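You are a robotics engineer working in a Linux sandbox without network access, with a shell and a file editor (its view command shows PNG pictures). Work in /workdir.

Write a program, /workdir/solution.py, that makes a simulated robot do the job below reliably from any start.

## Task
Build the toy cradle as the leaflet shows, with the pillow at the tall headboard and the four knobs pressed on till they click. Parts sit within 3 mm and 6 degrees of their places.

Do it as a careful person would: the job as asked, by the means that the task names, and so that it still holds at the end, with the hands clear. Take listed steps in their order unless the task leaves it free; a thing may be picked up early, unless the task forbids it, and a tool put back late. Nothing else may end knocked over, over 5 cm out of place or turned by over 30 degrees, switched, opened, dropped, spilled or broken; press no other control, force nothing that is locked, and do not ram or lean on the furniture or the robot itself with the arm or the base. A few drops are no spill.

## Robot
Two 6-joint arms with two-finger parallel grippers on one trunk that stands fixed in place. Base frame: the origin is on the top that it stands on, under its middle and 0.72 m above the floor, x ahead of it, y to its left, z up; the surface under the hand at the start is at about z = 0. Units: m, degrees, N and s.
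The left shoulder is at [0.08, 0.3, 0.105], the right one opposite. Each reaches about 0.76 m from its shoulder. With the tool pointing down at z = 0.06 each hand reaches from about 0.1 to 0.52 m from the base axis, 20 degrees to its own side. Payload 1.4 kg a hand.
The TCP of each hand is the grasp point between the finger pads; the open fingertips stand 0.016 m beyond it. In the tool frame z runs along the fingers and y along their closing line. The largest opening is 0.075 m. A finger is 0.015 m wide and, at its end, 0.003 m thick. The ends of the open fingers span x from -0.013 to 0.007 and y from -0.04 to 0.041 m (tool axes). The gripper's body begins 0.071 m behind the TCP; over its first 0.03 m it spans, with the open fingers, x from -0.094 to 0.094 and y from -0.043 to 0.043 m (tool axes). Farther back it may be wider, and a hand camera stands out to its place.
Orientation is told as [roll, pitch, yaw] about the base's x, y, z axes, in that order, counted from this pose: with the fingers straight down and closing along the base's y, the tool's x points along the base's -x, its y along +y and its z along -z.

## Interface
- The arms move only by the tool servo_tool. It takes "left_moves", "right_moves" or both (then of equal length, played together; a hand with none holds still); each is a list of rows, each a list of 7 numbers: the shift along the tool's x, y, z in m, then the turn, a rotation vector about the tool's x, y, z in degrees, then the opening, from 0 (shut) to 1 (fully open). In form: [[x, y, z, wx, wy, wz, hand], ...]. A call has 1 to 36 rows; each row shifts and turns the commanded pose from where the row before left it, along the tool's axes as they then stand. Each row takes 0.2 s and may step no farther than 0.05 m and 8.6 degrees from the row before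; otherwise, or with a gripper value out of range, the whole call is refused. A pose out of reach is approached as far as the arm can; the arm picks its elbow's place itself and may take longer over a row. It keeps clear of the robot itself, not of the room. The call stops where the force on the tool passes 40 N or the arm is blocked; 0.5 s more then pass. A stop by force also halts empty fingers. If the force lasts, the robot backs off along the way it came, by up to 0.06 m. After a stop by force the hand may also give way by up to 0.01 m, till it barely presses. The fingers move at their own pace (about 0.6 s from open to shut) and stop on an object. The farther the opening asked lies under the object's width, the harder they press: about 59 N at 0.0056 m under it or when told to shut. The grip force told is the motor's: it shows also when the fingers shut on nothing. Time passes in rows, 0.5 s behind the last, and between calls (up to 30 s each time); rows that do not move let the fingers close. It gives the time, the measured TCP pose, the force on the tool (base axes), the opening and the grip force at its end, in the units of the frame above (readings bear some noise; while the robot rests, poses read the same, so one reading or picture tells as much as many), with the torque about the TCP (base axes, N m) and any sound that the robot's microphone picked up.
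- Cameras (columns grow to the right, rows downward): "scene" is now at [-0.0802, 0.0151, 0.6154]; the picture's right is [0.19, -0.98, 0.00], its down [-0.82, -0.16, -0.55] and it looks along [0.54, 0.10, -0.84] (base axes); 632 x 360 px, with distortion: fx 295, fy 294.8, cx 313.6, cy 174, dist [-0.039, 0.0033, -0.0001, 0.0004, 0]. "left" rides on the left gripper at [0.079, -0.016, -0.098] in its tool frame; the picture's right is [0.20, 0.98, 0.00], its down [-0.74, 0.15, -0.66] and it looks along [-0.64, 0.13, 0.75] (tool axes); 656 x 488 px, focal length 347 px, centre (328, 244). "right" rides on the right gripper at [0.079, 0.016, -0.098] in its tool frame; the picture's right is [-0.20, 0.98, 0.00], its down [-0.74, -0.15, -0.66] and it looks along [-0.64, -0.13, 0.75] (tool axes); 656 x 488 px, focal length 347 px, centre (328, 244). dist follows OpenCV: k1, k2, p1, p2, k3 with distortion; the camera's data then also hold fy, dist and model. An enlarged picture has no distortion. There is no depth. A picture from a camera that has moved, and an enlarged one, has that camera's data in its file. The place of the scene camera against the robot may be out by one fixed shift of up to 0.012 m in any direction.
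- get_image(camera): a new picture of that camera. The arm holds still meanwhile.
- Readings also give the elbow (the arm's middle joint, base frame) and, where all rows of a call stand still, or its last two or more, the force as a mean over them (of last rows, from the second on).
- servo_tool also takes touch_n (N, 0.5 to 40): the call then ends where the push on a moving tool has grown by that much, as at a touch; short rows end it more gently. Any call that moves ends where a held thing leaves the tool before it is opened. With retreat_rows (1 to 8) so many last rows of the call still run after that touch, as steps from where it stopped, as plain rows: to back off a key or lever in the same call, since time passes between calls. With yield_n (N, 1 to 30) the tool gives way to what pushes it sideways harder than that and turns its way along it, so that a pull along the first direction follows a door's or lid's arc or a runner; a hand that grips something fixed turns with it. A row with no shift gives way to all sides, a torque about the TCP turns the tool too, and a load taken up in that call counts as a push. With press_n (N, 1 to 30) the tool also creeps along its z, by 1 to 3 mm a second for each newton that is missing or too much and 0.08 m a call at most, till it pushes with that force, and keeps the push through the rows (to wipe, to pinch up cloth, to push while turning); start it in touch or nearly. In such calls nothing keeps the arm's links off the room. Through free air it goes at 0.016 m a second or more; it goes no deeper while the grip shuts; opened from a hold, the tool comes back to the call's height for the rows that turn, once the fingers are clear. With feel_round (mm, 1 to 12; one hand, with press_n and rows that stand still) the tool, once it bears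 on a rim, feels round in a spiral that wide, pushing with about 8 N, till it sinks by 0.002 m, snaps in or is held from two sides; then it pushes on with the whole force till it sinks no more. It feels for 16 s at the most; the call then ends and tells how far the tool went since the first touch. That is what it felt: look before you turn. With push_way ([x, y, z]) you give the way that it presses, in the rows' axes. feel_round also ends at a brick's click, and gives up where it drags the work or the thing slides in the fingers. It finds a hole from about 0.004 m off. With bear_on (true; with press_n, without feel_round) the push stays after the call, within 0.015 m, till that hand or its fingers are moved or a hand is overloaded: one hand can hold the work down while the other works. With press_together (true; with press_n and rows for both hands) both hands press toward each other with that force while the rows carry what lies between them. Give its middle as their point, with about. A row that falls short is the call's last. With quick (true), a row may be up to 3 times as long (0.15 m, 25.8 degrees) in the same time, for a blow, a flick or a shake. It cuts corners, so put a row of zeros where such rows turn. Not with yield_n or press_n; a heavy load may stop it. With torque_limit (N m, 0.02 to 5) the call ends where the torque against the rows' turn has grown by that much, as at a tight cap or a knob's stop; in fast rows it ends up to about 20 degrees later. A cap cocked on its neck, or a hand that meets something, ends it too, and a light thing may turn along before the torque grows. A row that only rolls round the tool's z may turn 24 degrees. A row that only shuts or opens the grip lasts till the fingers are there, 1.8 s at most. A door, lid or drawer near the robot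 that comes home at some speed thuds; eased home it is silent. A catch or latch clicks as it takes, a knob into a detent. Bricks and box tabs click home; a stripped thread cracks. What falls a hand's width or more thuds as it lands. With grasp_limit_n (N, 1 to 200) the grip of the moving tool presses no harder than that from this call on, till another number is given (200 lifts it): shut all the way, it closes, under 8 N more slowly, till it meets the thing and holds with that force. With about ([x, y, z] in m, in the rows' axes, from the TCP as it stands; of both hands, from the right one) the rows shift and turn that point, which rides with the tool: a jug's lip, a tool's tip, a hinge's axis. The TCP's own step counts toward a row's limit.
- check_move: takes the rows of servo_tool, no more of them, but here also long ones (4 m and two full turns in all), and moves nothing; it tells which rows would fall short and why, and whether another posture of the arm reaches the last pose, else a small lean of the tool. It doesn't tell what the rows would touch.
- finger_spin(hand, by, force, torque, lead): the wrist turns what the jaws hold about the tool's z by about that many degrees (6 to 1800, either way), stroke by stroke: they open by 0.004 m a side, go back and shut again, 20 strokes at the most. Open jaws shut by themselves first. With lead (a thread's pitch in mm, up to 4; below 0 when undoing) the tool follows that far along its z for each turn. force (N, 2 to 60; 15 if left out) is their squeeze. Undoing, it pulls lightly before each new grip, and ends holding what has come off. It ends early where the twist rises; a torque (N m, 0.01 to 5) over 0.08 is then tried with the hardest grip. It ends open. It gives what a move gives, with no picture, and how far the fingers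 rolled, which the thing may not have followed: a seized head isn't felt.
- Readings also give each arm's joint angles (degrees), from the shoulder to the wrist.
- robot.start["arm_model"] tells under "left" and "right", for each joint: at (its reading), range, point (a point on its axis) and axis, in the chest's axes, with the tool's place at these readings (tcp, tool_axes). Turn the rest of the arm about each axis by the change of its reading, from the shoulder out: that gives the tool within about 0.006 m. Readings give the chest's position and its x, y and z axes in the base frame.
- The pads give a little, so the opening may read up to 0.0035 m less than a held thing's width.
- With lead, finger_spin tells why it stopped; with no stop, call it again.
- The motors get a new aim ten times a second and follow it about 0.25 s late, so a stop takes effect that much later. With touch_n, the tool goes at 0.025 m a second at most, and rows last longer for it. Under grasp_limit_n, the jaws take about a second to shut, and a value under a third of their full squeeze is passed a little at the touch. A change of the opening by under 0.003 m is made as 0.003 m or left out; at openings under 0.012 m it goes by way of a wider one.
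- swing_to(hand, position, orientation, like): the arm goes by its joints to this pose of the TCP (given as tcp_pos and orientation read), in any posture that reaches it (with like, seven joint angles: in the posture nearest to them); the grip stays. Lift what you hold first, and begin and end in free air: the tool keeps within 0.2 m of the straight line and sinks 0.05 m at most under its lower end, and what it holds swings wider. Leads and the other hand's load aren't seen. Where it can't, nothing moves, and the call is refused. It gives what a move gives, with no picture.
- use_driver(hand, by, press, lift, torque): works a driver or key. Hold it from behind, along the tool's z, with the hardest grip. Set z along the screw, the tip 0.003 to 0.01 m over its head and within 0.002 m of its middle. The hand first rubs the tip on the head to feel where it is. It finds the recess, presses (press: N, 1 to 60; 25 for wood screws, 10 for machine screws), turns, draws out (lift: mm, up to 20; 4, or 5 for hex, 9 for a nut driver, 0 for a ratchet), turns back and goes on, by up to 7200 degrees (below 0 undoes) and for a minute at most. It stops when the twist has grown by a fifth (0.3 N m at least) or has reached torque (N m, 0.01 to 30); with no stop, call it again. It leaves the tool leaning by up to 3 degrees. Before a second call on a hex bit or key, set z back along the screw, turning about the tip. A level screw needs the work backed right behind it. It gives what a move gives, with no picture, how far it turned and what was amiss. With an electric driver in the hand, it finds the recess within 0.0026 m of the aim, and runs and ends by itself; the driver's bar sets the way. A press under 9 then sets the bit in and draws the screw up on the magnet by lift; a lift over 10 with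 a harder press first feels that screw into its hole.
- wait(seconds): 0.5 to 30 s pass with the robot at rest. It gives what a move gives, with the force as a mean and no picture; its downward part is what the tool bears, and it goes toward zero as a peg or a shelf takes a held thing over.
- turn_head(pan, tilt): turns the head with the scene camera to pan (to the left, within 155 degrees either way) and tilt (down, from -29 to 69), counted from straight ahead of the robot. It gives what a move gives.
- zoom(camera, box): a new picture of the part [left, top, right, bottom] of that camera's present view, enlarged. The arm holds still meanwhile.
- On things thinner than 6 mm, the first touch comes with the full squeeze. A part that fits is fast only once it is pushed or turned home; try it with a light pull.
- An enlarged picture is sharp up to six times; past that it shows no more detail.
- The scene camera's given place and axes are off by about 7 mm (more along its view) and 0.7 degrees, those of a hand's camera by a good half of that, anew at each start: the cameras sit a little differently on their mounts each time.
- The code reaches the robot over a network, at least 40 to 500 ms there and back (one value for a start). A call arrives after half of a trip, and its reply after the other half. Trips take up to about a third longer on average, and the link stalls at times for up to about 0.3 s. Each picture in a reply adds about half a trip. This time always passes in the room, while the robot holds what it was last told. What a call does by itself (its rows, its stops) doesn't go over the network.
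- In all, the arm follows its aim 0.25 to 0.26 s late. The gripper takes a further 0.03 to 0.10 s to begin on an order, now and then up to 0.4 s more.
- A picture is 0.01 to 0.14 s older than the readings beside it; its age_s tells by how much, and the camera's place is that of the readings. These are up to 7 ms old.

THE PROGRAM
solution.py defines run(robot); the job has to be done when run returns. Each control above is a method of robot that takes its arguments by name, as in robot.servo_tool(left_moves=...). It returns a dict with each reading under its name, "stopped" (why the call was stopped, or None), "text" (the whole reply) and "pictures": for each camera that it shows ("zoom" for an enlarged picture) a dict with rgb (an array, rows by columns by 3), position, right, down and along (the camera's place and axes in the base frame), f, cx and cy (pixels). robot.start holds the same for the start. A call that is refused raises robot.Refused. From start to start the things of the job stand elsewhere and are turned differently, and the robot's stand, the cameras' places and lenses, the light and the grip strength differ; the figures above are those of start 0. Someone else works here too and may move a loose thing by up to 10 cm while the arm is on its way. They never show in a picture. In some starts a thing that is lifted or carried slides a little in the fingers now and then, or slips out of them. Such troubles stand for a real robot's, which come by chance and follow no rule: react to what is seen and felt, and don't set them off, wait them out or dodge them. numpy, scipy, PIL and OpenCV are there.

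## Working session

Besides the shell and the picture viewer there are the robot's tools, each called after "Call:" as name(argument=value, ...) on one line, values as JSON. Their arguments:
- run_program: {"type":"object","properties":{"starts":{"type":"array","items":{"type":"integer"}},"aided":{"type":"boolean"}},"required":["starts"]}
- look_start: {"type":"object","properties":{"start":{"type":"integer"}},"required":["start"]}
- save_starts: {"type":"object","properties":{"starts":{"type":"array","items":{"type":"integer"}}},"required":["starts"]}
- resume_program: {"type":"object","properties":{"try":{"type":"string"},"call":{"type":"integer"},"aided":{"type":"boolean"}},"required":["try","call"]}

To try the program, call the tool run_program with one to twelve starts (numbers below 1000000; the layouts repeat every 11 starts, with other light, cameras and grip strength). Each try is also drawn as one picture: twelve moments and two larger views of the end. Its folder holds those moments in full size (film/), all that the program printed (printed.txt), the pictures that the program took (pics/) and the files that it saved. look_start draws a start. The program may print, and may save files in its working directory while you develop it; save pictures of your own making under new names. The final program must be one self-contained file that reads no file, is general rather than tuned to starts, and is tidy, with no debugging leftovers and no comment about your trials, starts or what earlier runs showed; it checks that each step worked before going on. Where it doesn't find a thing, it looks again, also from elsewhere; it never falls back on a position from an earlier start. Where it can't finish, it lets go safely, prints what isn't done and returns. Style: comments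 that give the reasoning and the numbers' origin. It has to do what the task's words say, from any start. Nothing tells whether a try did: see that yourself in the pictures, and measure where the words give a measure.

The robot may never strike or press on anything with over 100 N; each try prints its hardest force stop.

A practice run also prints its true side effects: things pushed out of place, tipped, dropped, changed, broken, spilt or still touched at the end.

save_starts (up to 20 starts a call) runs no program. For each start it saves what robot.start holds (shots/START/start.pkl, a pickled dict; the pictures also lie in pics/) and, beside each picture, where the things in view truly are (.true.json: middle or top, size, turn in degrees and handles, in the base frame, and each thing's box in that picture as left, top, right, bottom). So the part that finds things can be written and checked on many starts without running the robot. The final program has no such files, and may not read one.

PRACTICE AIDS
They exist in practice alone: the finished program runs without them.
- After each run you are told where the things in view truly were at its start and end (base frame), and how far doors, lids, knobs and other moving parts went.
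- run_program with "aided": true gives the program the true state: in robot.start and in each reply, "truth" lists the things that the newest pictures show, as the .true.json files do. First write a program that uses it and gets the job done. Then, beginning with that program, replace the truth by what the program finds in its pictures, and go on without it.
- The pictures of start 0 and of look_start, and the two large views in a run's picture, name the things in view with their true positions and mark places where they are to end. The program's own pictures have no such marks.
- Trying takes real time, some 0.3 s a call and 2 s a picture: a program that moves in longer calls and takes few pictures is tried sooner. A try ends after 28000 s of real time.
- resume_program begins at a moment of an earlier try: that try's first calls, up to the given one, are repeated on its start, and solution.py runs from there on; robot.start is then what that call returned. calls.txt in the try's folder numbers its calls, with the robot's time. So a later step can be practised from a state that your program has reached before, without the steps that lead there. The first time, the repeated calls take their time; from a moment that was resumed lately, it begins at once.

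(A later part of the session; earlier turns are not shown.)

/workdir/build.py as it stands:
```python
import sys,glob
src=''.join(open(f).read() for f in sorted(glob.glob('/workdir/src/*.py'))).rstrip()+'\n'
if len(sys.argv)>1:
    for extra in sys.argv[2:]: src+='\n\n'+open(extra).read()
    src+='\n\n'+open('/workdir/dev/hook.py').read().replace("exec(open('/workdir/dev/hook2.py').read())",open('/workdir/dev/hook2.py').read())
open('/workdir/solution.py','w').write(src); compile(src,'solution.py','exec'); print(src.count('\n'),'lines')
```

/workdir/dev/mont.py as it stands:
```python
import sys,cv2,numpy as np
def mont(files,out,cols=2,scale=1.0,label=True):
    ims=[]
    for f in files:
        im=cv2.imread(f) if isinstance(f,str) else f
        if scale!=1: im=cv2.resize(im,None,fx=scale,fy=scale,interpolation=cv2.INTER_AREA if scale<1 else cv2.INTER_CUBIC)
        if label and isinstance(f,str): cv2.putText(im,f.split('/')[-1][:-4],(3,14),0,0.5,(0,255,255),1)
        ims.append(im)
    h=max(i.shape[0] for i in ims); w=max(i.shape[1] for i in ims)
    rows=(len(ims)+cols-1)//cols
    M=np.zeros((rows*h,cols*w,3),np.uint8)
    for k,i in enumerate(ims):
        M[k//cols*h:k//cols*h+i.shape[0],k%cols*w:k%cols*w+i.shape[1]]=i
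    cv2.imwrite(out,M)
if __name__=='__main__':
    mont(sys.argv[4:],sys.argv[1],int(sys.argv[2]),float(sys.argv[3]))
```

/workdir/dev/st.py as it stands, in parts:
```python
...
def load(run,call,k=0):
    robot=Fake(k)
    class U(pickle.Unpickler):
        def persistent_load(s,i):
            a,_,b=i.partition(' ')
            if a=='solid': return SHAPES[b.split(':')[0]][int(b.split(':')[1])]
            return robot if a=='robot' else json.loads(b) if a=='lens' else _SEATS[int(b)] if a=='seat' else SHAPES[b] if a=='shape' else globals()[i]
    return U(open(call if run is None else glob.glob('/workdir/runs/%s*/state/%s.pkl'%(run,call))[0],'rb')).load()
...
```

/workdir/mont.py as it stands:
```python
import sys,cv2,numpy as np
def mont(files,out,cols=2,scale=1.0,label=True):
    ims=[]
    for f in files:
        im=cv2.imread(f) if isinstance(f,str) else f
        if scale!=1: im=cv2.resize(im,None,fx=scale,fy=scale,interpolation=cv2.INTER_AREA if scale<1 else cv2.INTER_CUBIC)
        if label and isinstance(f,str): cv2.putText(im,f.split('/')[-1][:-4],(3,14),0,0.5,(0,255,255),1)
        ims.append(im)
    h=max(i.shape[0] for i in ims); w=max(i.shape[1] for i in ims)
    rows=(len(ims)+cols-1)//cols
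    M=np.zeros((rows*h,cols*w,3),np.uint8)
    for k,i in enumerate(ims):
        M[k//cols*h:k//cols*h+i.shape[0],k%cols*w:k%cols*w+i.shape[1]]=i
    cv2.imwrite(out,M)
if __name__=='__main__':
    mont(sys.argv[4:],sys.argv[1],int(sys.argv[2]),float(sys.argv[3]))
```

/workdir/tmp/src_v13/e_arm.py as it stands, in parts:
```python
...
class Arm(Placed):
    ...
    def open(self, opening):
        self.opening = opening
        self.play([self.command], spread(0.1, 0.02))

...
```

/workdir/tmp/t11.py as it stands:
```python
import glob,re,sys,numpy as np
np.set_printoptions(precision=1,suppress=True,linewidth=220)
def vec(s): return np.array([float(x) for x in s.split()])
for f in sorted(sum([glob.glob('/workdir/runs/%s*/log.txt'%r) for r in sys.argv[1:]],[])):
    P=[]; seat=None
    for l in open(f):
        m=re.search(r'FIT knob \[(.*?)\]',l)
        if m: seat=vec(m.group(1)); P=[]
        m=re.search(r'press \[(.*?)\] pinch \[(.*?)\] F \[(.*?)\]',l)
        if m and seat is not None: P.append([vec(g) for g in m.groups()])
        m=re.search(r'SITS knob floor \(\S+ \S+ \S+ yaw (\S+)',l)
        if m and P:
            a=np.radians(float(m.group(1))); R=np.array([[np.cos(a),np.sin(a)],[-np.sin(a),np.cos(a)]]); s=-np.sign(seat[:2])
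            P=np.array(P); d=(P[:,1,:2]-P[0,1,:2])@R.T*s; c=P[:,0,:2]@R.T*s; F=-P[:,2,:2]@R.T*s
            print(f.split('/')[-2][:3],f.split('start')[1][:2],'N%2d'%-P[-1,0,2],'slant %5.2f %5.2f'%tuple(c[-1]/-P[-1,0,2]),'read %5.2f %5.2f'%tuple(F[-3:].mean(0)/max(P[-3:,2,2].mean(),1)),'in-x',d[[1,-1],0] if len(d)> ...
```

Call:
run_program(starts=[66,67,68,69,70,75])

```text
start 66: the program ran to its end; ended at 1673 s after 733 calls; force stops 0; side effects: none; picture: runs/057_start66/film.png
truly, at the start (base frame, m): cradle floor middle [0.342, 0.091, 0.018], turned -1.0 degrees; headboard middle [0.299, 0.378, 0.054], turned -103.0 degrees; footboard middle [0.288, 0.33, 0.053], turned -103.0 degrees; spindle middle [0.248, 0.287, 0.048], turned -103.0 degrees; spindle middle [0.306, 0.274, 0.048], turned -103.0 degrees; spindle middle [0.238, 0.243, 0.048], turned -103.0 degrees; spindle middle [0.296, 0.229, 0.048], turned -103.0 degrees; cradle mattress middle [0.378, -0.371, 0.013], turned -5.0 degrees; cradle rail middle [0.163, 0.007, 0.005], turned 52.0 degrees; cradle rail middle [0.197, -0.204, 0.005], turned 67.0 degrees; cradle knob middle [0.367, -0.189, 0.012], turned 168.0 degrees; cradle knob middle [0.314, -0.223, 0.012], turned -59.0 degrees; cradle knob middle [0.427, -0.188, 0.012], turned 143.0 degrees; cradle knob middle [0.322, -0.271, 0.012], turned -168.0 degrees; peg holder middle [0.283, 0.309, 0.008], turned -103.0 degrees; soother middle [0.438, 0.44, 0.015], turned -90.0 degrees
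truly, at the end (base frame, m): cradle floor middle [0.342, 0.091, 0.018], turned -1.0 degrees; headboard middle [0.258, 0.093, 0.074], turned 179.0 degrees; footboard middle [0.426, 0.089, 0.073], turned 179.0 degrees; spindle middle [0.315, 0.137, 0.068], turned -91.0 degrees; spindle middle [0.369, 0.046, 0.068], turned -166.0 degrees; spindle middle [0.313, 0.047, 0.068], turned -92.0 degrees; spindle middle [0.371, 0.135, 0.068], turned -122.0 degrees; cradle mattress middle [0.343, 0.091, 0.049], turned -1.0 degrees; cradle rail middle [0.341, 0.046, 0.107], turned -2.0 degrees; cradle rail middle [0.343, 0.136, 0.107], turned 178.0 degrees; cradle knob middle [0.427, 0.134, 0.124], turned -146.0 degrees; cradle knob middle [0.425, 0.044, 0.124], turned -45.0 degrees; cradle knob middle [0.259, 0.138, 0.124], turned -172.0 degrees; cradle knob middle [0.257, 0.048, 0.124], turned -109.0 degrees; right doll leg middle [0.27, 0.505, 0.016], turned -90.0 degrees; left doll leg middle [0.346, 0.505, 0.016], turned -90.0 degrees
The cradle is built.

start 67: the program ran to its end; ended at 1833 s after 724 calls; force stops 0; side effects: none; picture: runs/057_start67/film.png
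truly, at the start (base frame, m): cradle floor middle [0.273, -0.191, 0.018], turned 0.0 degrees; headboard middle [0.206, 0.078, 0.054], turned -122.0 degrees; footboard middle [0.179, 0.036, 0.053], turned -122.0 degrees; spindle middle [0.127, 0.01, 0.048], turned -122.0 degrees; spindle middle [0.177, -0.023, 0.048], turned -122.0 degrees; spindle middle [0.102, -0.029, 0.048], turned -122.0 degrees; spindle middle [0.152, -0.061, 0.048], turned -122.0 degrees; cradle mattress middle [0.59, -0.474, 0.013], turned -7.0 degrees; cradle rail middle [0.415, -0.138, 0.005], turned 97.0 degrees; cradle rail middle [0.262, -0.396, 0.005], turned 9.0 degrees; cradle knob middle [0.337, -0.343, 0.012], turned -24.0 degrees; cradle knob middle [0.391, -0.42, 0.012], turned 62.0 degrees; cradle knob middle [0.306, -0.533, 0.012], turned 37.0 degrees; steel weight middle [0.388, 0.28, 0.025], turned -90.0 degrees; steel weight middle [0.388, 0.32, 0.025], turned -90.0 degrees; voice drum middle [0.388, 0.235, 0.025], turned -90.0 degrees
truly, at the end (base frame, m): cradle floor middle [0.273, -0.191, 0.018], turned 0.0 degrees; headboard middle [0.189, -0.191, 0.074], turned 180.0 degrees; footboard middle [0.357, -0.192, 0.073], turned 180.0 degrees; spindle middle [0.301, -0.236, 0.068], turned 180.0 degrees; spindle middle [0.301, -0.146, 0.068], turned -165.0 degrees; spindle middle [0.244, -0.236, 0.068], turned 150.0 degrees; spindle middle [0.245, -0.146, 0.068], turned -150.0 degrees; cradle mattress middle [0.273, -0.19, 0.049], turned -3.0 degrees; cradle rail middle [0.273, -0.146, 0.107], turned 0.0 degrees; cradle rail middle [0.272, -0.236, 0.107], turned 0.0 degrees; cradle knob middle [0.189, -0.236, 0.124], turned -25.0 degrees; cradle knob middle [0.189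, -0.146, 0.124], turned 133.0 degrees; cradle knob middle [0.357, -0.147, 0.124], turned 113.0 degrees; cradle knob middle [0.356, -0.237, 0.124], turned -36.0 degrees; doll head middle [0.228, 0.675, 0.03], turned -90.0 degrees; doll back middle [0.228, 0.775, 0.012], turned -90.0 degrees
The cradle is built.

start 68: the program ran to its end; ended at 1613 s after 694 calls; force stops 0; side effects: none; picture: runs/057_start68/film.png
truly, at the start (base frame, m): cradle floor middle [0.254, 0.09, 0.018], turned 168.0 degrees; headboard middle [0.35, 0.382, 0.054], turned -117.0 degrees; footboard middle [0.327, 0.337, 0.053], turned -117.0 degrees; spindle middle [0.278, 0.306, 0.048], turned -117.0 degrees; spindle middle [0.332, 0.279, 0.048], turned -117.0 degrees; spindle middle [0.257, 0.265, 0.048], turned -117.0 degrees; spindle middle [0.311, 0.238, 0.048], turned -117.0 degrees; cradle mattress middle [0.555, -0.224, 0.013], turned -161.0 degrees; cradle rail middle [0.168, -0.132, 0.005], turned -132.0 degrees; cradle rail middle [0.273, -0.125, 0.005], turned -90.0 degrees; cradle knob middle [0.377, -0.121, 0.012], turned 40.0 degrees; cradle knob middle [0.385, -0.165, 0.012], turned -118.0 degrees; cradle knob middle [0.325, -0.151, 0.012], turned -126.0 degrees; cradle knob middle [0.352, -0.238, 0.012], turned 15.0 degrees; peg holder middle [0.318, 0.318, 0.008], turned -117.0 degrees; soother middle [0.388, 0.49, 0.015], turned -90.0 degrees
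truly, at the end (base frame, m): cradle floor middle [0.254, 0.09, 0.018], turned 168.0 degrees; headboard middle [0.336, 0.073, 0.074], turned 169.0 degrees; footboard middle [0.172, 0.107, 0.073], turned 168.0 degrees; spindle middle [0.236, 0.14, 0.068], turned -161.0 degrees; spindle middle [0.291, 0.128, 0.068], turned -147.0 degrees; spindle middle [0.217, 0.051, 0.068], turned -117.0 degrees; spindle middle [0.272, 0.04, 0.068], turned -162.0 degrees; cradle mattress middle [0.254, 0.089, 0.049], turned 168.0 degrees; cradle rail middle [0.245, 0.046, 0.107], turned -12.0 degrees; cradle rail middle [0.263, 0.134, 0.107], turned -12.0 degrees; cradle knob middle [0.327, 0.029, 0.124], turned 58.0 degrees; cradle knob middle [0.163, 0.063, 0.124], turned -68.0 degrees; cradle knob middle [0.345, 0.117, 0.124], turned -105.0 degrees; cradle knob middle [0.181, 0.151, 0.124], turned 77.0 degrees; right doll leg middle [0.22, 0.555, 0.016], turned -90.0 degrees; left doll leg middle [0.296, 0.555, 0.016], turned -90.0 degrees
The cradle is built.

start 69: the program ran to its end; ended at 1798 s after 658 calls; force stops 0; side effects: none; picture: runs/057_start69/film.png
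truly, at the start (base frame, m): cradle floor middle [0.26, 0.126, 0.018], turned -165.0 degrees; headboard middle [0.315, 0.417, 0.054], turned -111.0 degrees; footboard middle [0.297, 0.371, 0.053], turned -111.0 degrees; spindle middle [0.251, 0.335, 0.048], turned -111.0 degrees; spindle middle [0.307, 0.313, 0.048], turned -111.0 degrees; spindle middle [0.235, 0.292, 0.048], turned -111.0 degrees; spindle middle [0.291, 0.27, 0.048], turned -111.0 degrees; cradle mattress middle [0.528, -0.276, 0.013], turned -57.0 degrees; cradle rail middle [0.191, -0.129, 0.005], turned -114.0 degrees; cradle rail middle [0.453, -0.087, 0.005], turned -116.0 degrees; cradle knob middle [0.337, -0.108, 0.012], turned 158.0 degrees; cradle knob middle [0.336, -0.224, 0.012], turned -38.0 degrees; cradle knob middle [0.365, -0.164, 0.012], turned -60.0 degrees; cradle knob middle [0.292, -0.276, 0.012], turned 29.0 degrees; peg holder middle [0.29, 0.351, 0.008], turned -111.0 degrees; soother middle [0.438, 0.49, 0.015], turned -90.0 degrees
truly, at the end (base frame, m): cradle floor middle [0.26, 0.126, 0.018], turned -165.0 degrees; headboard middle [0.179, 0.104, 0.074], turned -165.0 degrees; footboard middle [0.341, 0.148, 0.073], turned -165.0 degrees; spindle middle [0.221, 0.162, 0.068], turned 150.0 degrees; spindle middle [0.299, 0.09, 0.068], turned -165.0 degrees; spindle middle [0.245, 0.075, 0.068], turned -105.0 degrees; spindle middle [0.276, 0.177, 0.068], turned -135.0 degrees; cradle mattress middle [0.26, 0.127, 0.049], turned 15.0 degrees; cradle rail middle [0.248, 0.169, 0.107], turned 15.0 degrees; cradle rail middle [0.271, 0.083, 0.107], turned -165.0 degrees; cradle knob middle [0.33, 0.191, 0.124], turned -156.0 degrees; cradle knob middle [0.353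, 0.104, 0.124], turned -8.0 degrees; cradle knob middle [0.167, 0.148, 0.124], turned -16.0 degrees; cradle knob middle [0.191, 0.061, 0.124], turned 103.0 degrees; right doll leg middle [0.27, 0.555, 0.016], turned -90.0 degrees; left doll leg middle [0.346, 0.555, 0.016], turned -90.0 degrees
The cradle is built.

start 70: the program ran to its end; ended at 1661 s after 720 calls; force stops 0; side effects: none; picture: runs/057_start70/film.png
truly, at the start (base frame, m): cradle floor middle [0.361, 0.079, 0.018], turned 6.0 degrees; headboard middle [0.365, 0.357, 0.054], turned -111.0 degrees; footboard middle [0.348, 0.311, 0.053], turned -111.0 degrees; spindle middle [0.302, 0.275, 0.048], turned -111.0 degrees; spindle middle [0.358, 0.253, 0.048], turned -111.0 degrees; spindle middle [0.285, 0.232, 0.048], turned -111.0 degrees; spindle middle [0.341, 0.21, 0.048], turned -111.0 degrees; cradle mattress middle [0.507, -0.267, 0.013], turned -6.0 degrees; cradle rail middle [0.188, 0.197, 0.005], turned 86.0 degrees; cradle rail middle [0.2, -0.13, 0.005], turned -31.0 degrees; cradle knob middle [0.338, -0.135, 0.012], turned -52.0 degrees; cradle knob middle [0.319, -0.177, 0.012], turned 21.0 degrees; cradle knob middle [0.386, -0.255, 0.012], turned 111.0 degrees; cradle knob middle [0.242, -0.3, 0.012], turned 84.0 degrees; peg holder middle [0.34, 0.291, 0.008], turned -111.0 degrees; soother middle [0.388, 0.49, 0.015], turned -90.0 degrees
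truly, at the end (base frame, m): cradle floor middle [0.361, 0.079, 0.018], turned 6.0 degrees; headboard middle [0.277, 0.07, 0.074], turned -174.0 degrees; footboard middle [0.444, 0.088, 0.073], turned -174.0 degrees; spindle middle [0.384, 0.127, 0.068], turned -129.0 degrees; spindle middle [0.328, 0.121, 0.068], turned -144.0 degrees; spindle middle [0.338, 0.032, 0.068], turned -129.0 degrees; spindle middle [0.394, 0.037, 0.068], turned -144.0 degrees; cradle mattress middle [0.362, 0.079, 0.049], turned 6.0 degrees; cradle rail middle [0.366, 0.035, 0.107], turned 6.0 degrees; cradle rail middle [0.356, 0.124, 0.107], turned 6.0 degrees; cradle knob middle [0.439, 0.133, 0.124], turned -14.0 degrees; cradle knob middle [0.449, 0.044, 0.124], turned 40.0 degrees; cradle knob middle [0.272, 0.115, 0.124], turned 163.0 degrees; cradle knob middle [0.282, 0.025, 0.124], turned -178.0 degrees; right doll leg middle [0.22, 0.555, 0.016], turned -90.0 degrees; left doll leg middle [0.296, 0.555, 0.016], turned -90.0 degrees
The cradle is built.

start 75: the program ran to its end; ended at 2883 s after 1069 calls; force stops 0; side effects: none; picture: runs/057_start75/film.png
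truly, at the start (base frame, m): cradle floor middle [0.334, 0.077, 0.018], turned 171.0 degrees; headboard middle [0.305, 0.368, 0.054], turned -86.0 degrees; footboard middle [0.308, 0.318, 0.053], turned -86.0 degrees; spindle middle [0.281, 0.266, 0.048], turned -86.0 degrees; spindle middle [0.341, 0.27, 0.048], turned -86.0 degrees; spindle middle [0.285, 0.22, 0.048], turned -86.0 degrees; spindle middle [0.344, 0.224, 0.048], turned -86.0 degrees; cradle mattress middle [0.602, -0.307, 0.013], turned -98.0 degrees; cradle rail middle [0.203, -0.214, 0.005], turned 72.0 degrees; cradle rail middle [0.368, -0.158, 0.005], turned -90.0 degrees; cradle knob middle [0.422, -0.211, 0.012], turned -32.0 degrees; cradle knob middle [0.513, -0.22, 0.012], turned 172.0 degrees; cradle knob middle [0.331, -0.364, 0.012], turned 137.0 degrees; cradle knob middle [0.399, -0.312, 0.012], turned 42.0 degrees; peg holder middle [0.309, 0.297, 0.008], turned -86.0 degrees; soother middle [0.438, 0.44, 0.015], turned -90.0 degrees
truly, at the end (base frame, m): cradle floor middle [0.333, 0.077, 0.018], turned 171.0 degrees; headboard middle [0.251, 0.09, 0.074], turned 171.0 degrees; footboard middle [0.416, 0.064, 0.073], turned 171.0 degrees; spindle middle [0.299, 0.037, 0.068], turned -129.0 degrees; spindle middle [0.368, 0.117, 0.068], turned -114.0 degrees; spindle middle [0.312, 0.126, 0.068], turned -99.0 degrees; spindle middle [0.354, 0.028, 0.068], turned -144.0 degrees; cradle mattress middle [0.333, 0.077, 0.049], turned -9.0 degrees; cradle rail middle [0.34, 0.121, 0.107], turned 171.0 degrees; cradle rail middle [0.326, 0.033, 0.107], turned -9.0 degrees; cradle knob middle [0.258, 0.134, 0.124], turned 3.0 degrees; cradle knob middle [0.244, 0.046, 0.124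], turned -138.0 degrees; cradle knob middle [0.409, 0.02, 0.124], turned -170.0 degrees; cradle knob middle [0.423, 0.109, 0.124], turned -161.0 degrees; right doll leg middle [0.27, 0.505, 0.016], turned -90.0 degrees; left doll leg middle [0.346, 0.505, 0.016], turned -90.0 degrees
The cradle is built.
```

```bash
cd /workdir; cd runs/057_start75/pics; ls | grep png | sort -n | tr '\n' ' ' | sed 's/.png//g; s/_right/r/g; s/_left/l/g; s/_zoom/z/g; s/_scene/s/g' | tr ' ' '\n' | awk '$1+0>560' | tr '\n' ' '
```

```text
561l 562z 565l 566z 568l 569z 571l 572z 583l 584z 587z 588r 589r 593r 598r 600r 605r 606z 608z 609r 610r 611z 615r 616z 618r 619z 621r 622z 624r 625z 628r 629z 631r 632z 634r 635z 637r 638z 654r 655z 657z 658r 659r 660z 661r 664r 665z 667r 668z 670r 672z 674r 675z 677r 678z 680r 681z 697r 698z 700z 701r 702r 703z 704r 708r 709z 711r 712z 715r 716z 732r 733z 735z 736r 737r 738z 742r 743z 760r 761z 764z 765r 766r 767z 772r 773z 775r 776z 778r 779z 781r 782z 784r 785z 787r 788z 790r 791z 793r 794z 810r 811z 814z 816r 820r 822r 828r 829z 831z 833z 834r 835r 839r 844r 846r 852r 853z 855r 859r 861r 863r 871r 872z 876z 877l 878l 883l 887l 889l 896l 897z 899z 900l 901l 902z 906l 907z 909l 910z 912l 913z 915l 916z 918l 919z 922l 923z 945z 946r 947r 951r 955r 957r 962r 963z 965z 966r 967r 968z 973r 974z 976r 977z 979r 980z 1001z 1002r 1003r 1007r 1011r 1013r 1015r 1017r 1019r 1021r 1027r 1028z 1030z 1031r 1032r 1033z 1037r 1038z 1040r 1041z 1043r 1044z 1046r 1047z 1049r 1050z 1052r 1053z 1055r 1056z 1076z 1077r 1078r 1083r 1087r 1094r 1095z 1097z 1098r 1099r 1100z 1104r 1105z 1107r 1108z 1124z 1125z 1126z 1127z 1128z 1129z 1130z 1131z 1132z 1133z 1134z 1135z 1136z 1137z 1138z 
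```

View /workdir/runs/057_start75/film.png

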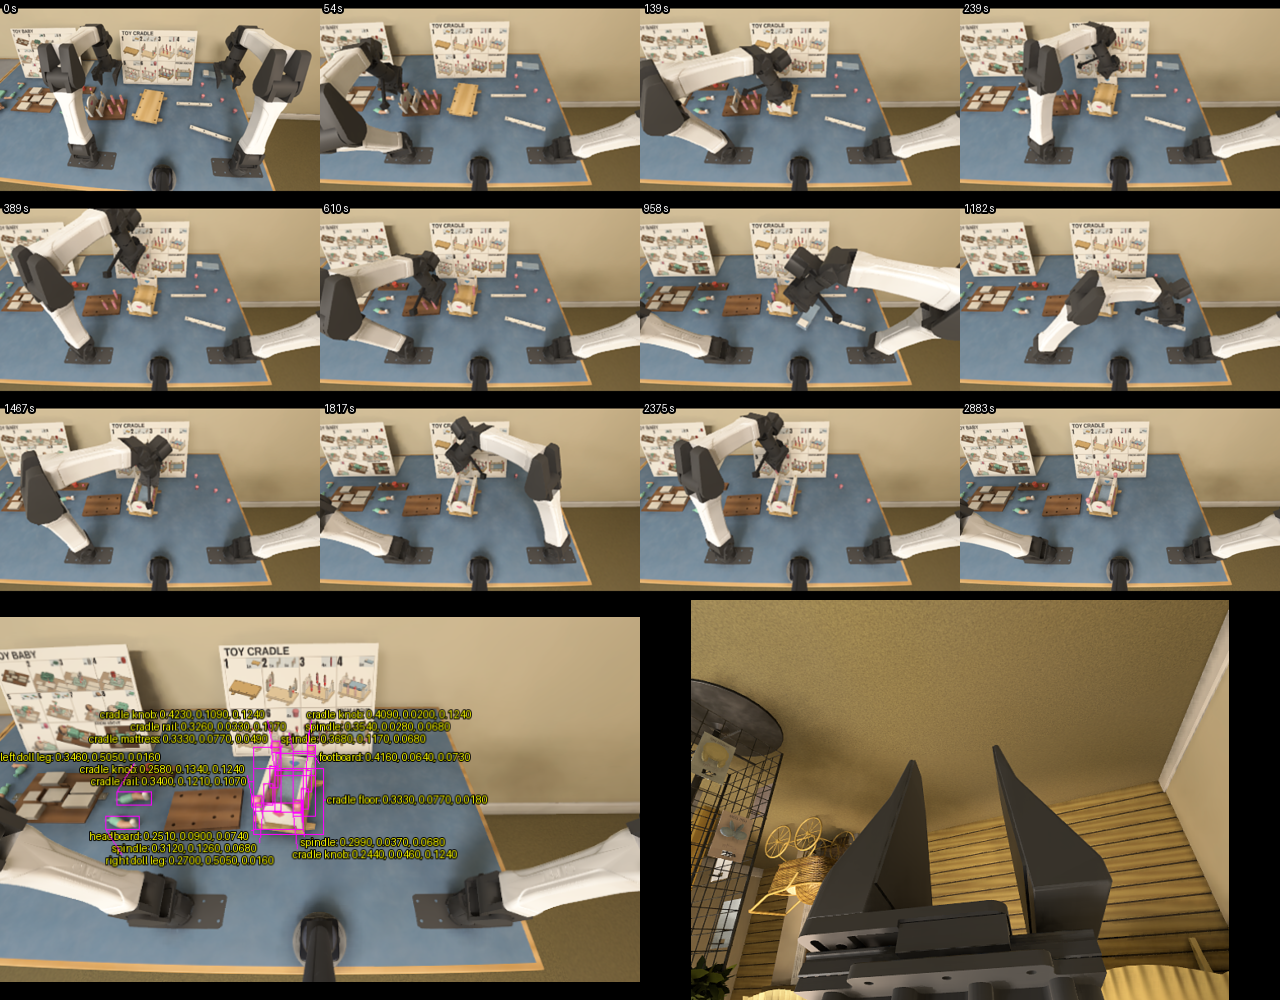

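```bash
cd /workdir/runs/057_start75/pics; python3 - <<'E'
import sys; sys.path.insert(0,'/workdir')
import cv2,json
from mont import mont
ims=[]
for n in ('610_right','615_right','624_right','628_right','637_right','654_right','659_right','664_right','667_right','670_right','680_right','697_right','711_right','715_right','742_right','760_right','775_right','793_right','810_right','909_left','922_left'):
    im=cv2.imread(f'{n}.png')[70:290,210:450].copy(); cv2.putText(im,n[:5],(3,14),0,0.5,(0,0,255),1); ims.append(im)
    print(n,json.load(open(n+'.json'))['position'])
mont(ims,'/workdir/tmp/m1.png',7)
E
```

```text
610_right [0.3248, 0.0198, 0.2096]
615_right [0.3307, 0.018, 0.1724]
624_right [0.3274, 0.0192, 0.1707]
628_right [0.3282, 0.0163, 0.1702]
637_right [0.328, 0.0167, 0.1793]
654_right [0.3267, 0.0188, 0.203]
659_right [0.3042, 0.0475, 0.2026]
664_right [0.3072, 0.0483, 0.1792]
667_right [0.3066, 0.045, 0.1687]
670_right [0.3064, 0.0444, 0.175]
680_right [0.3084, 0.0456, 0.1754]
697_right [0.3087, 0.0456, 0.2156]
711_right [0.3536, -0.0062, 0.1765]
715_right [0.3542, -0.0043, 0.1746]
742_right [0.2956, 0.0754, 0.1745]
760_right [0.2944, 0.0767, 0.2069]
775_right [0.3561, -0.0043, 0.1773]
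793_right [0.3554, -0.0044, 0.1773]
810_right [0.3541, -0.0025, 0.2132]
909_left [0.3165, 0.1559, 0.2141]
922_left [0.3174, 0.1573, 0.2125]
```

View /workdir/tmp/m1.png

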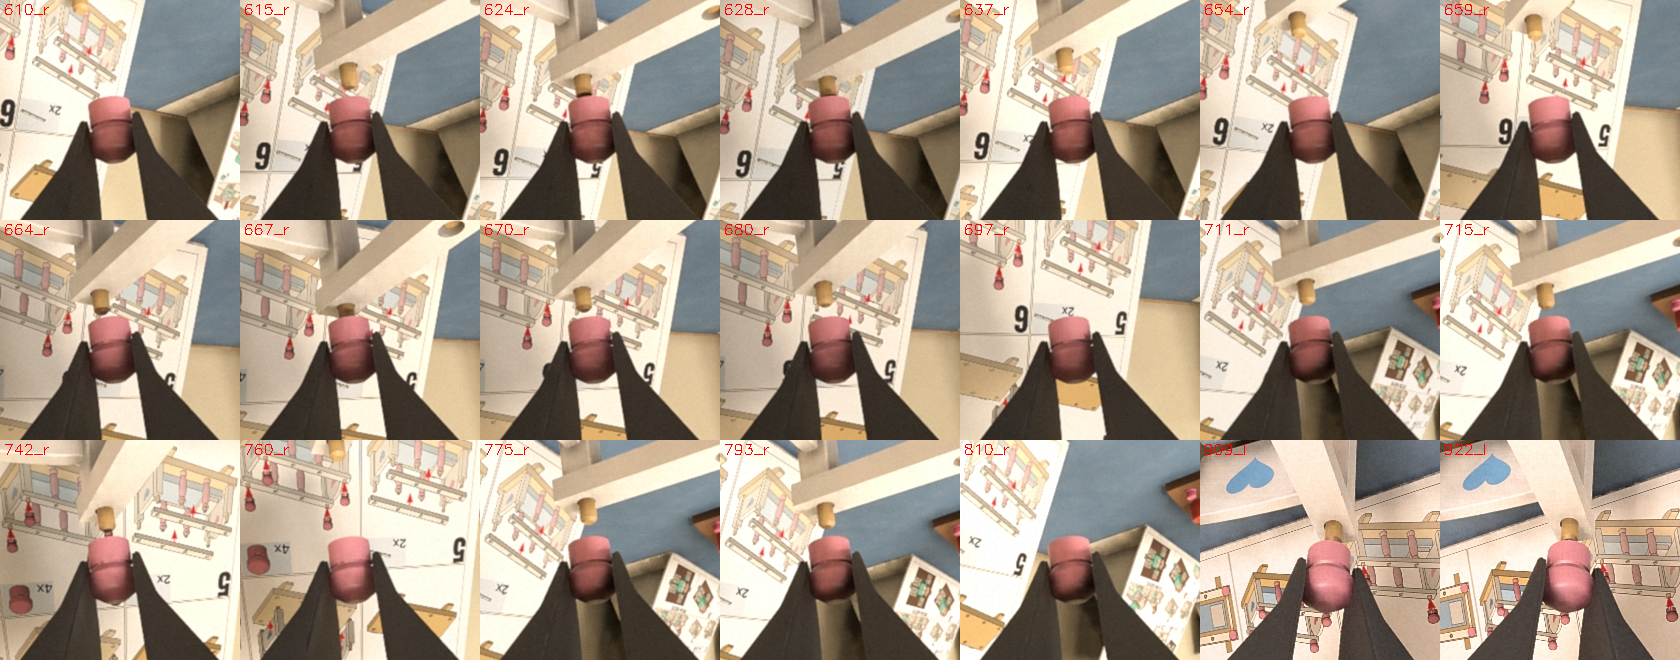

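```bash
cd /workdir/runs/057_start75; python3 - <<'E'
L=[l.split() for l in open('calls.txt')]
p=0;out=[]
for n,t,_,k in [l[:4] for l in L]:
    t=float(t)
    if 545<=int(n)<=770: out.append(('%s:'%n if k!='servo_tool' and k!='zoom' else '')+{'servo_tool':'%.1f'%(t-p),'zoom':'z','get_image':'H'}.get(k,k))
    p=t
print(' '.join(out))
E
```

```text
2.0 5.5 547:H z 3.4 z 551:H 552:H z 7.3 4.7 7.0 557:H z 7.2 560:H z 7.2 563:H z 7.2 566:H z 7.2 569:H z 7.2 572:H z 7.2 575:H z 7.2 578:H z 1.8 1.6 1.5 2.2 2.1 1.6 1.3 1.4 1.3 1.3 1.4 1.8 1.4 1.3 5.0 595:H z 2.0 z 599:H 600:H z 602:H 7.3 2.4 605:H z 7.2 608:H z 7.3 611:H z 7.3 614:H z 7.2 617:H z 7.2 620:H z 1.8 1.5 1.6 1.5 2.1 1.5 1.4 1.3 1.4 1.3 1.3 1.9 1.4 1.3 4.9 637:H z 2.4 z 641:H 642:H z 644:H 7.2 5.6 6.9 648:H z 7.2 651:H z 7.2 654:H z 1.8 1.7 1.5 1.6 2.1 2.1 1.6 1.4 1.3 1.4 1.3 1.9 1.3 1.3 5.2 671:H z 3.1 z 675:H 676:H z 7.2 5.6 6.9 681:H z 1.9 1.6 1.5 1.5 2.2 1.5 1.4 1.3 1.3 1.4 1.4 1.3 1.9 1.3 1.3 5.8 699:H z 1.8 2.7 z 704:H 705:H z 7.2 3.6 6.9 710:H z 7.2 713:H z 7.2 716:H z 7.2 719:H z 7.2 722:H z 7.2 725:H z 7.2 728:H z 7.3 731:H z 1.9 1.5 1.5 1.5 2.2 1.5 1.3 1.4 1.3 1.3 1.5 1.8 1.4 1.3 5.2 748:H z 7.2 z 14.5 753:H 7.2 5.2 6.9 757:H 7.2 759:H 1.8 1.5 1.5 1.4 5.5 765:H z 9.0 z 10.9 z
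```

```bash
cd /workdir; cat > solution.py <<'E'
def run(robot):
    print(robot.start.get("stopped"))
    print("\n".join(l for l in robot.start["text"].split("\n") if not l.startswith(("left", "chest", "head"))))
E
```

```text
(no output)
```

Call:
resume_program(try="057_start75", call=591)

```text
start 75: the program ran to its end; ended at 1681 s after 0 calls; force stops 0; side effects: cradle knob0 is still touched; picture: runs/058_start75/film.png
truly, at the start (base frame, m): cradle floor middle [0.334, 0.077, 0.018], turned 171.0 degrees; headboard middle [0.305, 0.368, 0.054], turned -86.0 degrees; footboard middle [0.308, 0.318, 0.053], turned -86.0 degrees; spindle middle [0.281, 0.266, 0.048], turned -86.0 degrees; spindle middle [0.341, 0.27, 0.048], turned -86.0 degrees; spindle middle [0.285, 0.22, 0.048], turned -86.0 degrees; spindle middle [0.344, 0.224, 0.048], turned -86.0 degrees; cradle mattress middle [0.602, -0.307, 0.013], turned -98.0 degrees; cradle rail middle [0.203, -0.214, 0.005], turned 72.0 degrees; cradle rail middle [0.368, -0.158, 0.005], turned -90.0 degrees; cradle knob middle [0.422, -0.211, 0.012], turned -32.0 degrees; cradle knob middle [0.513, -0.22, 0.012], turned 172.0 degrees; cradle knob middle [0.331, -0.364, 0.012], turned 137.0 degrees; cradle knob middle [0.399, -0.312, 0.012], turned 42.0 degrees; peg holder middle [0.309, 0.297, 0.008], turned -86.0 degrees; soother middle [0.438, 0.44, 0.015], turned -90.0 degrees
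truly, at the end (base frame, m): cradle floor middle [0.334, 0.077, 0.018], turned 171.0 degrees; headboard middle [0.25, 0.09, 0.074], turned 171.0 degrees; footboard middle [0.417, 0.065, 0.073], turned 171.0 degrees; spindle middle [0.299, 0.037, 0.068], turned -129.0 degrees; spindle middle [0.368, 0.118, 0.067], turned -114.0 degrees; spindle middle [0.313, 0.127, 0.067], turned -99.0 degrees; spindle middle [0.354, 0.029, 0.068], turned -144.0 degrees; cradle mattress middle [0.334, 0.078, 0.049], turned -8.0 degrees; cradle rail middle [0.341, 0.122, 0.107], turned 171.0 degrees; cradle rail middle [0.327, 0.033, 0.108], turned -9.0 degrees; cradle knob middle [0.424, 0.11, 0.125], turned 3.0 degrees; cradle knob middle [0.513, -0.22, 0.012], turned 172.0 degrees; leaflet middle [0.603, 0.052, 0.133], turned -89.0 degrees; peg holder middle [0.31, 0.297, 0.008], turned -86.0 degrees; right doll leg middle [0.27, 0.505, 0.016], turned -90.0 degrees; soother middle [0.438, 0.44, 0.015], turned -90.0 degrees
stopped in row 2 (right hand): the arm was blocked; the commanded pose is now the measured one
clock: 1680.7
right_tcp_pos: [0.4193, 0.1053, 0.1376]
right_orientation: [-0.3, -40.8, 51.4]
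right_wrist_force: [0.6, -0.4, 3.5]
right_wrist_torque: [-0.05, 0.04, 0.0]
right_width: 0.0181
right_grip_force: 60.0
right_joint angles: [48.1, 33.8, 0.0, 64.6, 40.8, 88.2, -2.5]
right_elbow: [0.1708, -0.176, 0.3241]
right joints allow a turn about the tool's z of: [120.0, -110.0]
stops so far: 1
stopped in row 2 (right hand): the arm was blocked; the commanded pose is now the measured one
```

```bash
cd /workdir; cp tmp/solution_v13.py solution.py; md5sum solution.py; grep -h ">> servo_tool" runs/0[2345]*/log.txt | grep -v "None" | sed 's/^ *[0-9]* *>> //' | cut -c1-110 | sed 's/[0-9.]\+/N/g' | sort | uniq -c | sort -rn | head; python3 tmp/t11.py 051 | head -20
```

```text
db01c33c8bb2bd5a739f73f165b1741c  solution.py
      5 servo_tool stopped in row N (right hand): the arm was blocked; the commanded pose is now the measured one ['st
      4 servo_tool stopped in row N (right hand): the held thing left the tool; the commanded pose is now the measured
      2 servo_tool stopped in row N (right hand): the held thing left the tool; the commanded pose is now the measure
      1 servo_tool stopped in row N (left hand): the held thing left the tool; the commanded pose is now the measured 
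      1 servo_tool stopped in row N (left hand): the held thing left the tool; the commanded pose is now the measured
051 51 N26 slant  0.08  0.13 read  0.05  0.15 in-x [0.4 4.3] in-y [1.1 1.7 2.3 2.9 3.2 3.4 3.6 3.9 4.1 5. ] dz -5.0
051 51 N18 slant  0.12  0.14 read  0.06  0.15 in-x [-0.5 -0.2] in-y [1.3 2.1 2.3 2.5 2.8 3. ] dz -1.6
051 51 N18 slant  0.08  0.15 read  0.00  0.06 in-x [0.5 2.8] in-y [-0.  -0.1  0.3  0.2  0.1  0.2] dz -1.1
051 51 N18 slant  0.08  0.15 read  0.08  0.08 in-x [0.4 1.4] in-y [-0.1 -0.2 -0.1 -0.1 -0.  -0.1] dz -1.0
051 52 N14 slant  0.08  0.14 read  0.13  0.06 in-x [0.8 0.9] in-y [1.  1.2 1.4 1.7] dz -0.7
051 52 N20 slant  0.11  0.14 read  0.08  0.04 in-x [ 0.3 -0.2] in-y [1.5 1.8 2.  2.3 2.8 3.3 3.8] dz -2.4
051 52 N20 slant  0.09  0.15 read  0.08  0.13 in-x [0.4 1.1] in-y [-0.1 -0.   0.2  0.6  0.3  0.8  0.6] dz -1.0
051 52 N22 slant  0.09  0.14 read  0.06  0.15 in-x [-0.2  0.4] in-y [0.2 0.8 0.9 0.7 1.4 1.6 1.5 1.6] dz -1.8
051 54 N14 slant  0.08  0.14 read  0.12  0.02 in-x [1.5 3.9] in-y [1.1 1.3 1.9 1.9] dz -1.4
051 54 N22 slant  0.08  0.15 read  0.04  0.09 in-x [1.1 4.2] in-y [0.1 0.4 0.3 0.3 0.2 0.1 0.5 0.4] dz -2.7
051 54 N16 slant  0.08  0.14 read  0.07  0.12 in-x [0.7 1. ] in-y [0.8 1.6 2.3 3.1 3.4] dz -2.1
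051 54 N14 slant  0.08  0.18 read  0.08  0.08 in-x [0.8 1.6] in-y [-0.5 -0.6 -0.8 -0.8] dz -1.0
```

```bash
cd /workdir; for f in $(grep -l "was blocked" runs/0[2345]*/log.txt); do echo $f; grep -B3 "servo_tool stopped.*was blocked" $f | cut -c1-130 | head -12; done; sed -n 1,112p src/g_plan.py
```

```text
runs/030_start26/log.txt
 743     press [  1.49   1.85 -10.  ] pinch [277.03  25.47 127.36] F [-0.4  0.1  6.4]
 744     press [  1.86   2.38 -12.  ] pinch [277.25  25.07 126.64] F [-0.9 -1.8  8.2]
 745     press [  2.29   3.   -14.  ] pinch [276.97  24.66 125.52] F [-1.   0.4  9.9]
 746    >> servo_tool stopped in row 2 (right hand): the arm was blocked; the commanded pose is now the measured one ['stops so fa
--
 784     press [  1.64   2.48 -12.  ] pinch [276.42  24.72 127.1 ] F [0.6 0.6 7.2]
 785    >> servo_tool None ['stops so far: 1']
 785     press [  2.13   3.14 -14.  ] pinch [275.85  24.1  125.77] F [0.5 1.3 9.2]
 786    >> servo_tool stopped in row 2 (right hand): the arm was blocked; the commanded pose is now the measured one ['stops so fa
--
 808     press [  1.81   2.39 -12.  ] pinch [276.22  25.67 127.02] F [-0.2  0.1  8.2]
 809    >> servo_tool None ['stops so far: 2']
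# ---------------------------------------------------------------- planning

class Grip:
    """A way to hold a part: the tool's pose in the part's frame, and the openings before and after closing."""

    def __init__(self, hold, width, cost, opening, force):
        self.hold, self.width, self.cost, self.opening, self.force = hold, width, cost, opening, force
        self.parting = opening if force == FIRM else width + 4 * MM

    def from_above(self):
        return self.hold[2, 2] < -0.7

    def holds(self, width):
        """Whether an opening means that the part is between the fingers; pads give 3.5 mm, foam by a third."""
        return (self.width - 4.5 * MM if self.force == FIRM else 0.3 * self.width) < width < self.width + 2 * MM


def grips(point, yaws, width, cost=0.0, room=18, force=FIRM):
    """Grips with the fingertips at `point`. The wedge-shaped fingers stand upright at a tilt of 20 degrees."""
    return [Grip(tool(np.array(point) * MM, yaw, tilt) @ shift(z=-FINGERTIP), width * MM,
                 cost + ((tilt - 18) / 22) ** 2, (width + room) * MM, force)
            for yaw in yaws for tilt in range(-20, 41, 10)]


def steep_grips(point, yaws, width, room=18, tilts=(-80, -70, -60, -50, 55, 60, 70, 90, 110)):
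    """Grips for a part on its side, 3 mm past its axis.

    The hand clears the table at tilts from -35 to 40 degrees, so those near 55 and -50 here can also stand it up.
    """
    return [Grip(tool(np.array(point) * MM, yaw, tilt) @ shift(z=3 * MM - FINGERTIP), width * MM,
                 5, (width + room) * MM, FIRM)
            for yaw in yaws for tilt in tilts]


PEG_GRIPS = [grip for y in (-45, 45) for grip in grips((0, y, 73), range(0, 360, 45), 6.6, 4)
             + steep_grips((0, y, 76), (0, 180), 6.6, 10)]
GRIPS = {
    "headboard": grips((0, 0, 63), (90, 270), 7) + PEG_GRIPS,
    "footboard": grips((0, 0, 33), (90, 270), 7) + PEG_GRIPS,
    "spindle": grips((0, 0, 29), (0,), 15) + steep_grips((0, 0, 36), (0,), 15),
    # With the pillow far from the hand's camera, it is hard to see where the mattress ends.
    "mattress": [grip for x in (-10, -5, 0, 5, 10) for yaw, cost in ((0, 1.2), (180, 0))
                 for grip in grips((x, 0, 7), (yaw,), 58, cost + abs(x) / 50, 16, GENTLE)]
    + grips((53, 0, 20.5), (90, 270), 34, 3, force=GENTLE) + grips((53, 0, 20.5), (0, 180), 46, 3, force=GENTLE),
    "rail": [grip for x in (-40, 0, 40) for grip in grips((x, 0, 3.5), (0, 180), 16, abs(x) / 30)],
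    # A knob on its head is first laid on its side. In a corner, one on its side may have to be taken by its ends.
    "knob": grips((0, 0, 9.5), (0,), 20) + steep_grips((0, 0, 15), (0,), 20)
    + steep_grips((0, 0, 15), (0,), 20, tilts=(-150, -135, -120, -100, 125, 140, 155))
    + [Grip(inv(LYING["knob"][0]) @ grip.hold, grip.width, grip.cost, grip.opening, FIRM)
       for grip in grips((0, 0, 4), (90, 270), 24, 6)],
}
STROKES = [grip for x in (-15, 0) for grip in grips((x, 0, 16), range(0, 360, 45), 0, -x / 30, room=10)]
# The turns about its z that leave a part as it was, and how far it slides over pegs or into holes.
SPINS = {"headboard": (0, 180), "footboard": (0, 180), "spindle": range(0, 360, 15), "mattress": (0,), "rail": (0, 180),
         "knob": range(0, 360, 15)}
TURNED = ("spindle", "knob")
ENTRY = {"headboard": 11 * MM, "footboard": 11 * MM, "spindle": 11 * MM, "mattress": 0.0, "rail": 19 * MM,
         "knob": 9 * MM}
# The other toy's parts are not modelled; they are all lower than this.
CLUTTER = 0.05


def ranked(options):
    """Those of some (cost, ...) options that are possible, the cheapest first."""
    return sorted((option for option in options if option[0] < math.inf), key=lambda option: option[0])


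def strain(arm, pose):
    """A cost for joints near their ends, a wrist far from straight and a long reach, where the arm settles poorly.

    The pose must allow a lift of 15 mm.
    """
    offsets = arm.belief.value[arm.hand][:6]
    joints = inverse(arm.hand, pose) - offsets
    margin = leeway(joints)
    if margin > 2:
        margin = min(margin, leeway(inverse(arm.hand, shift(z=15 * MM) @ pose) - offsets))
    if margin <= 2:
        return math.inf
    reach = norm(pose[:2, 3] - arm_base(arm.hand)[:2])
    return ((max(0, 22 - margin) / 12) ** 2 + ((joints[4] - 90) / 35) ** 2 + (joints[5] / 80) ** 2
            + (max(0, reach - 0.38) / 0.2) ** 2)


def stooping(pose, opening):
    """A cost for a hand whose body comes low over the clutter; infinite if it meets the table."""
    low = [body.corners()[:, 2].min() for body in gripper(pose, opening)]
    return math.inf if min(low) < 0.5 * MM or low[2] < 0.012 else (max(0, CLUTTER - low[2]) / 0.02) ** 2


def nearness(gap, least, ample):
    """A cost for a gap: none if it is ample, infinite under the least."""
    return math.inf if gap < least else 3 * (max(0, ample - gap) / (ample - least)) ** 2


def column(arm, pose, rise):
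    """Readings from a pose straight up; where the arm can't go straight, the shoulder swings it up."""
    path, height = [arm.aim(pose)], 0.0
    while height < rise - 1e-6:
        stride = min(6 * MM + height / 3, 20 * MM, rise - height)
        joints = arm.aim(shift(z=stride) @ arm.pose_at(path[-1]))
        path.append(joints if leeway(joints) > 1 else arm.raised(path[-1], stride))
        height += stride
    return path


def stance(arm, bearing, radius, height, tilt):
    """Readings with the hand at a bearing from its shoulder, counted outward."""
    yaw = SIDE[arm.hand] * bearing
    return arm.aim(tool(arm_base(arm.hand) * [1, 1, 0] + rz(yaw) @ [radius, 0, height], yaw, tilt))
```

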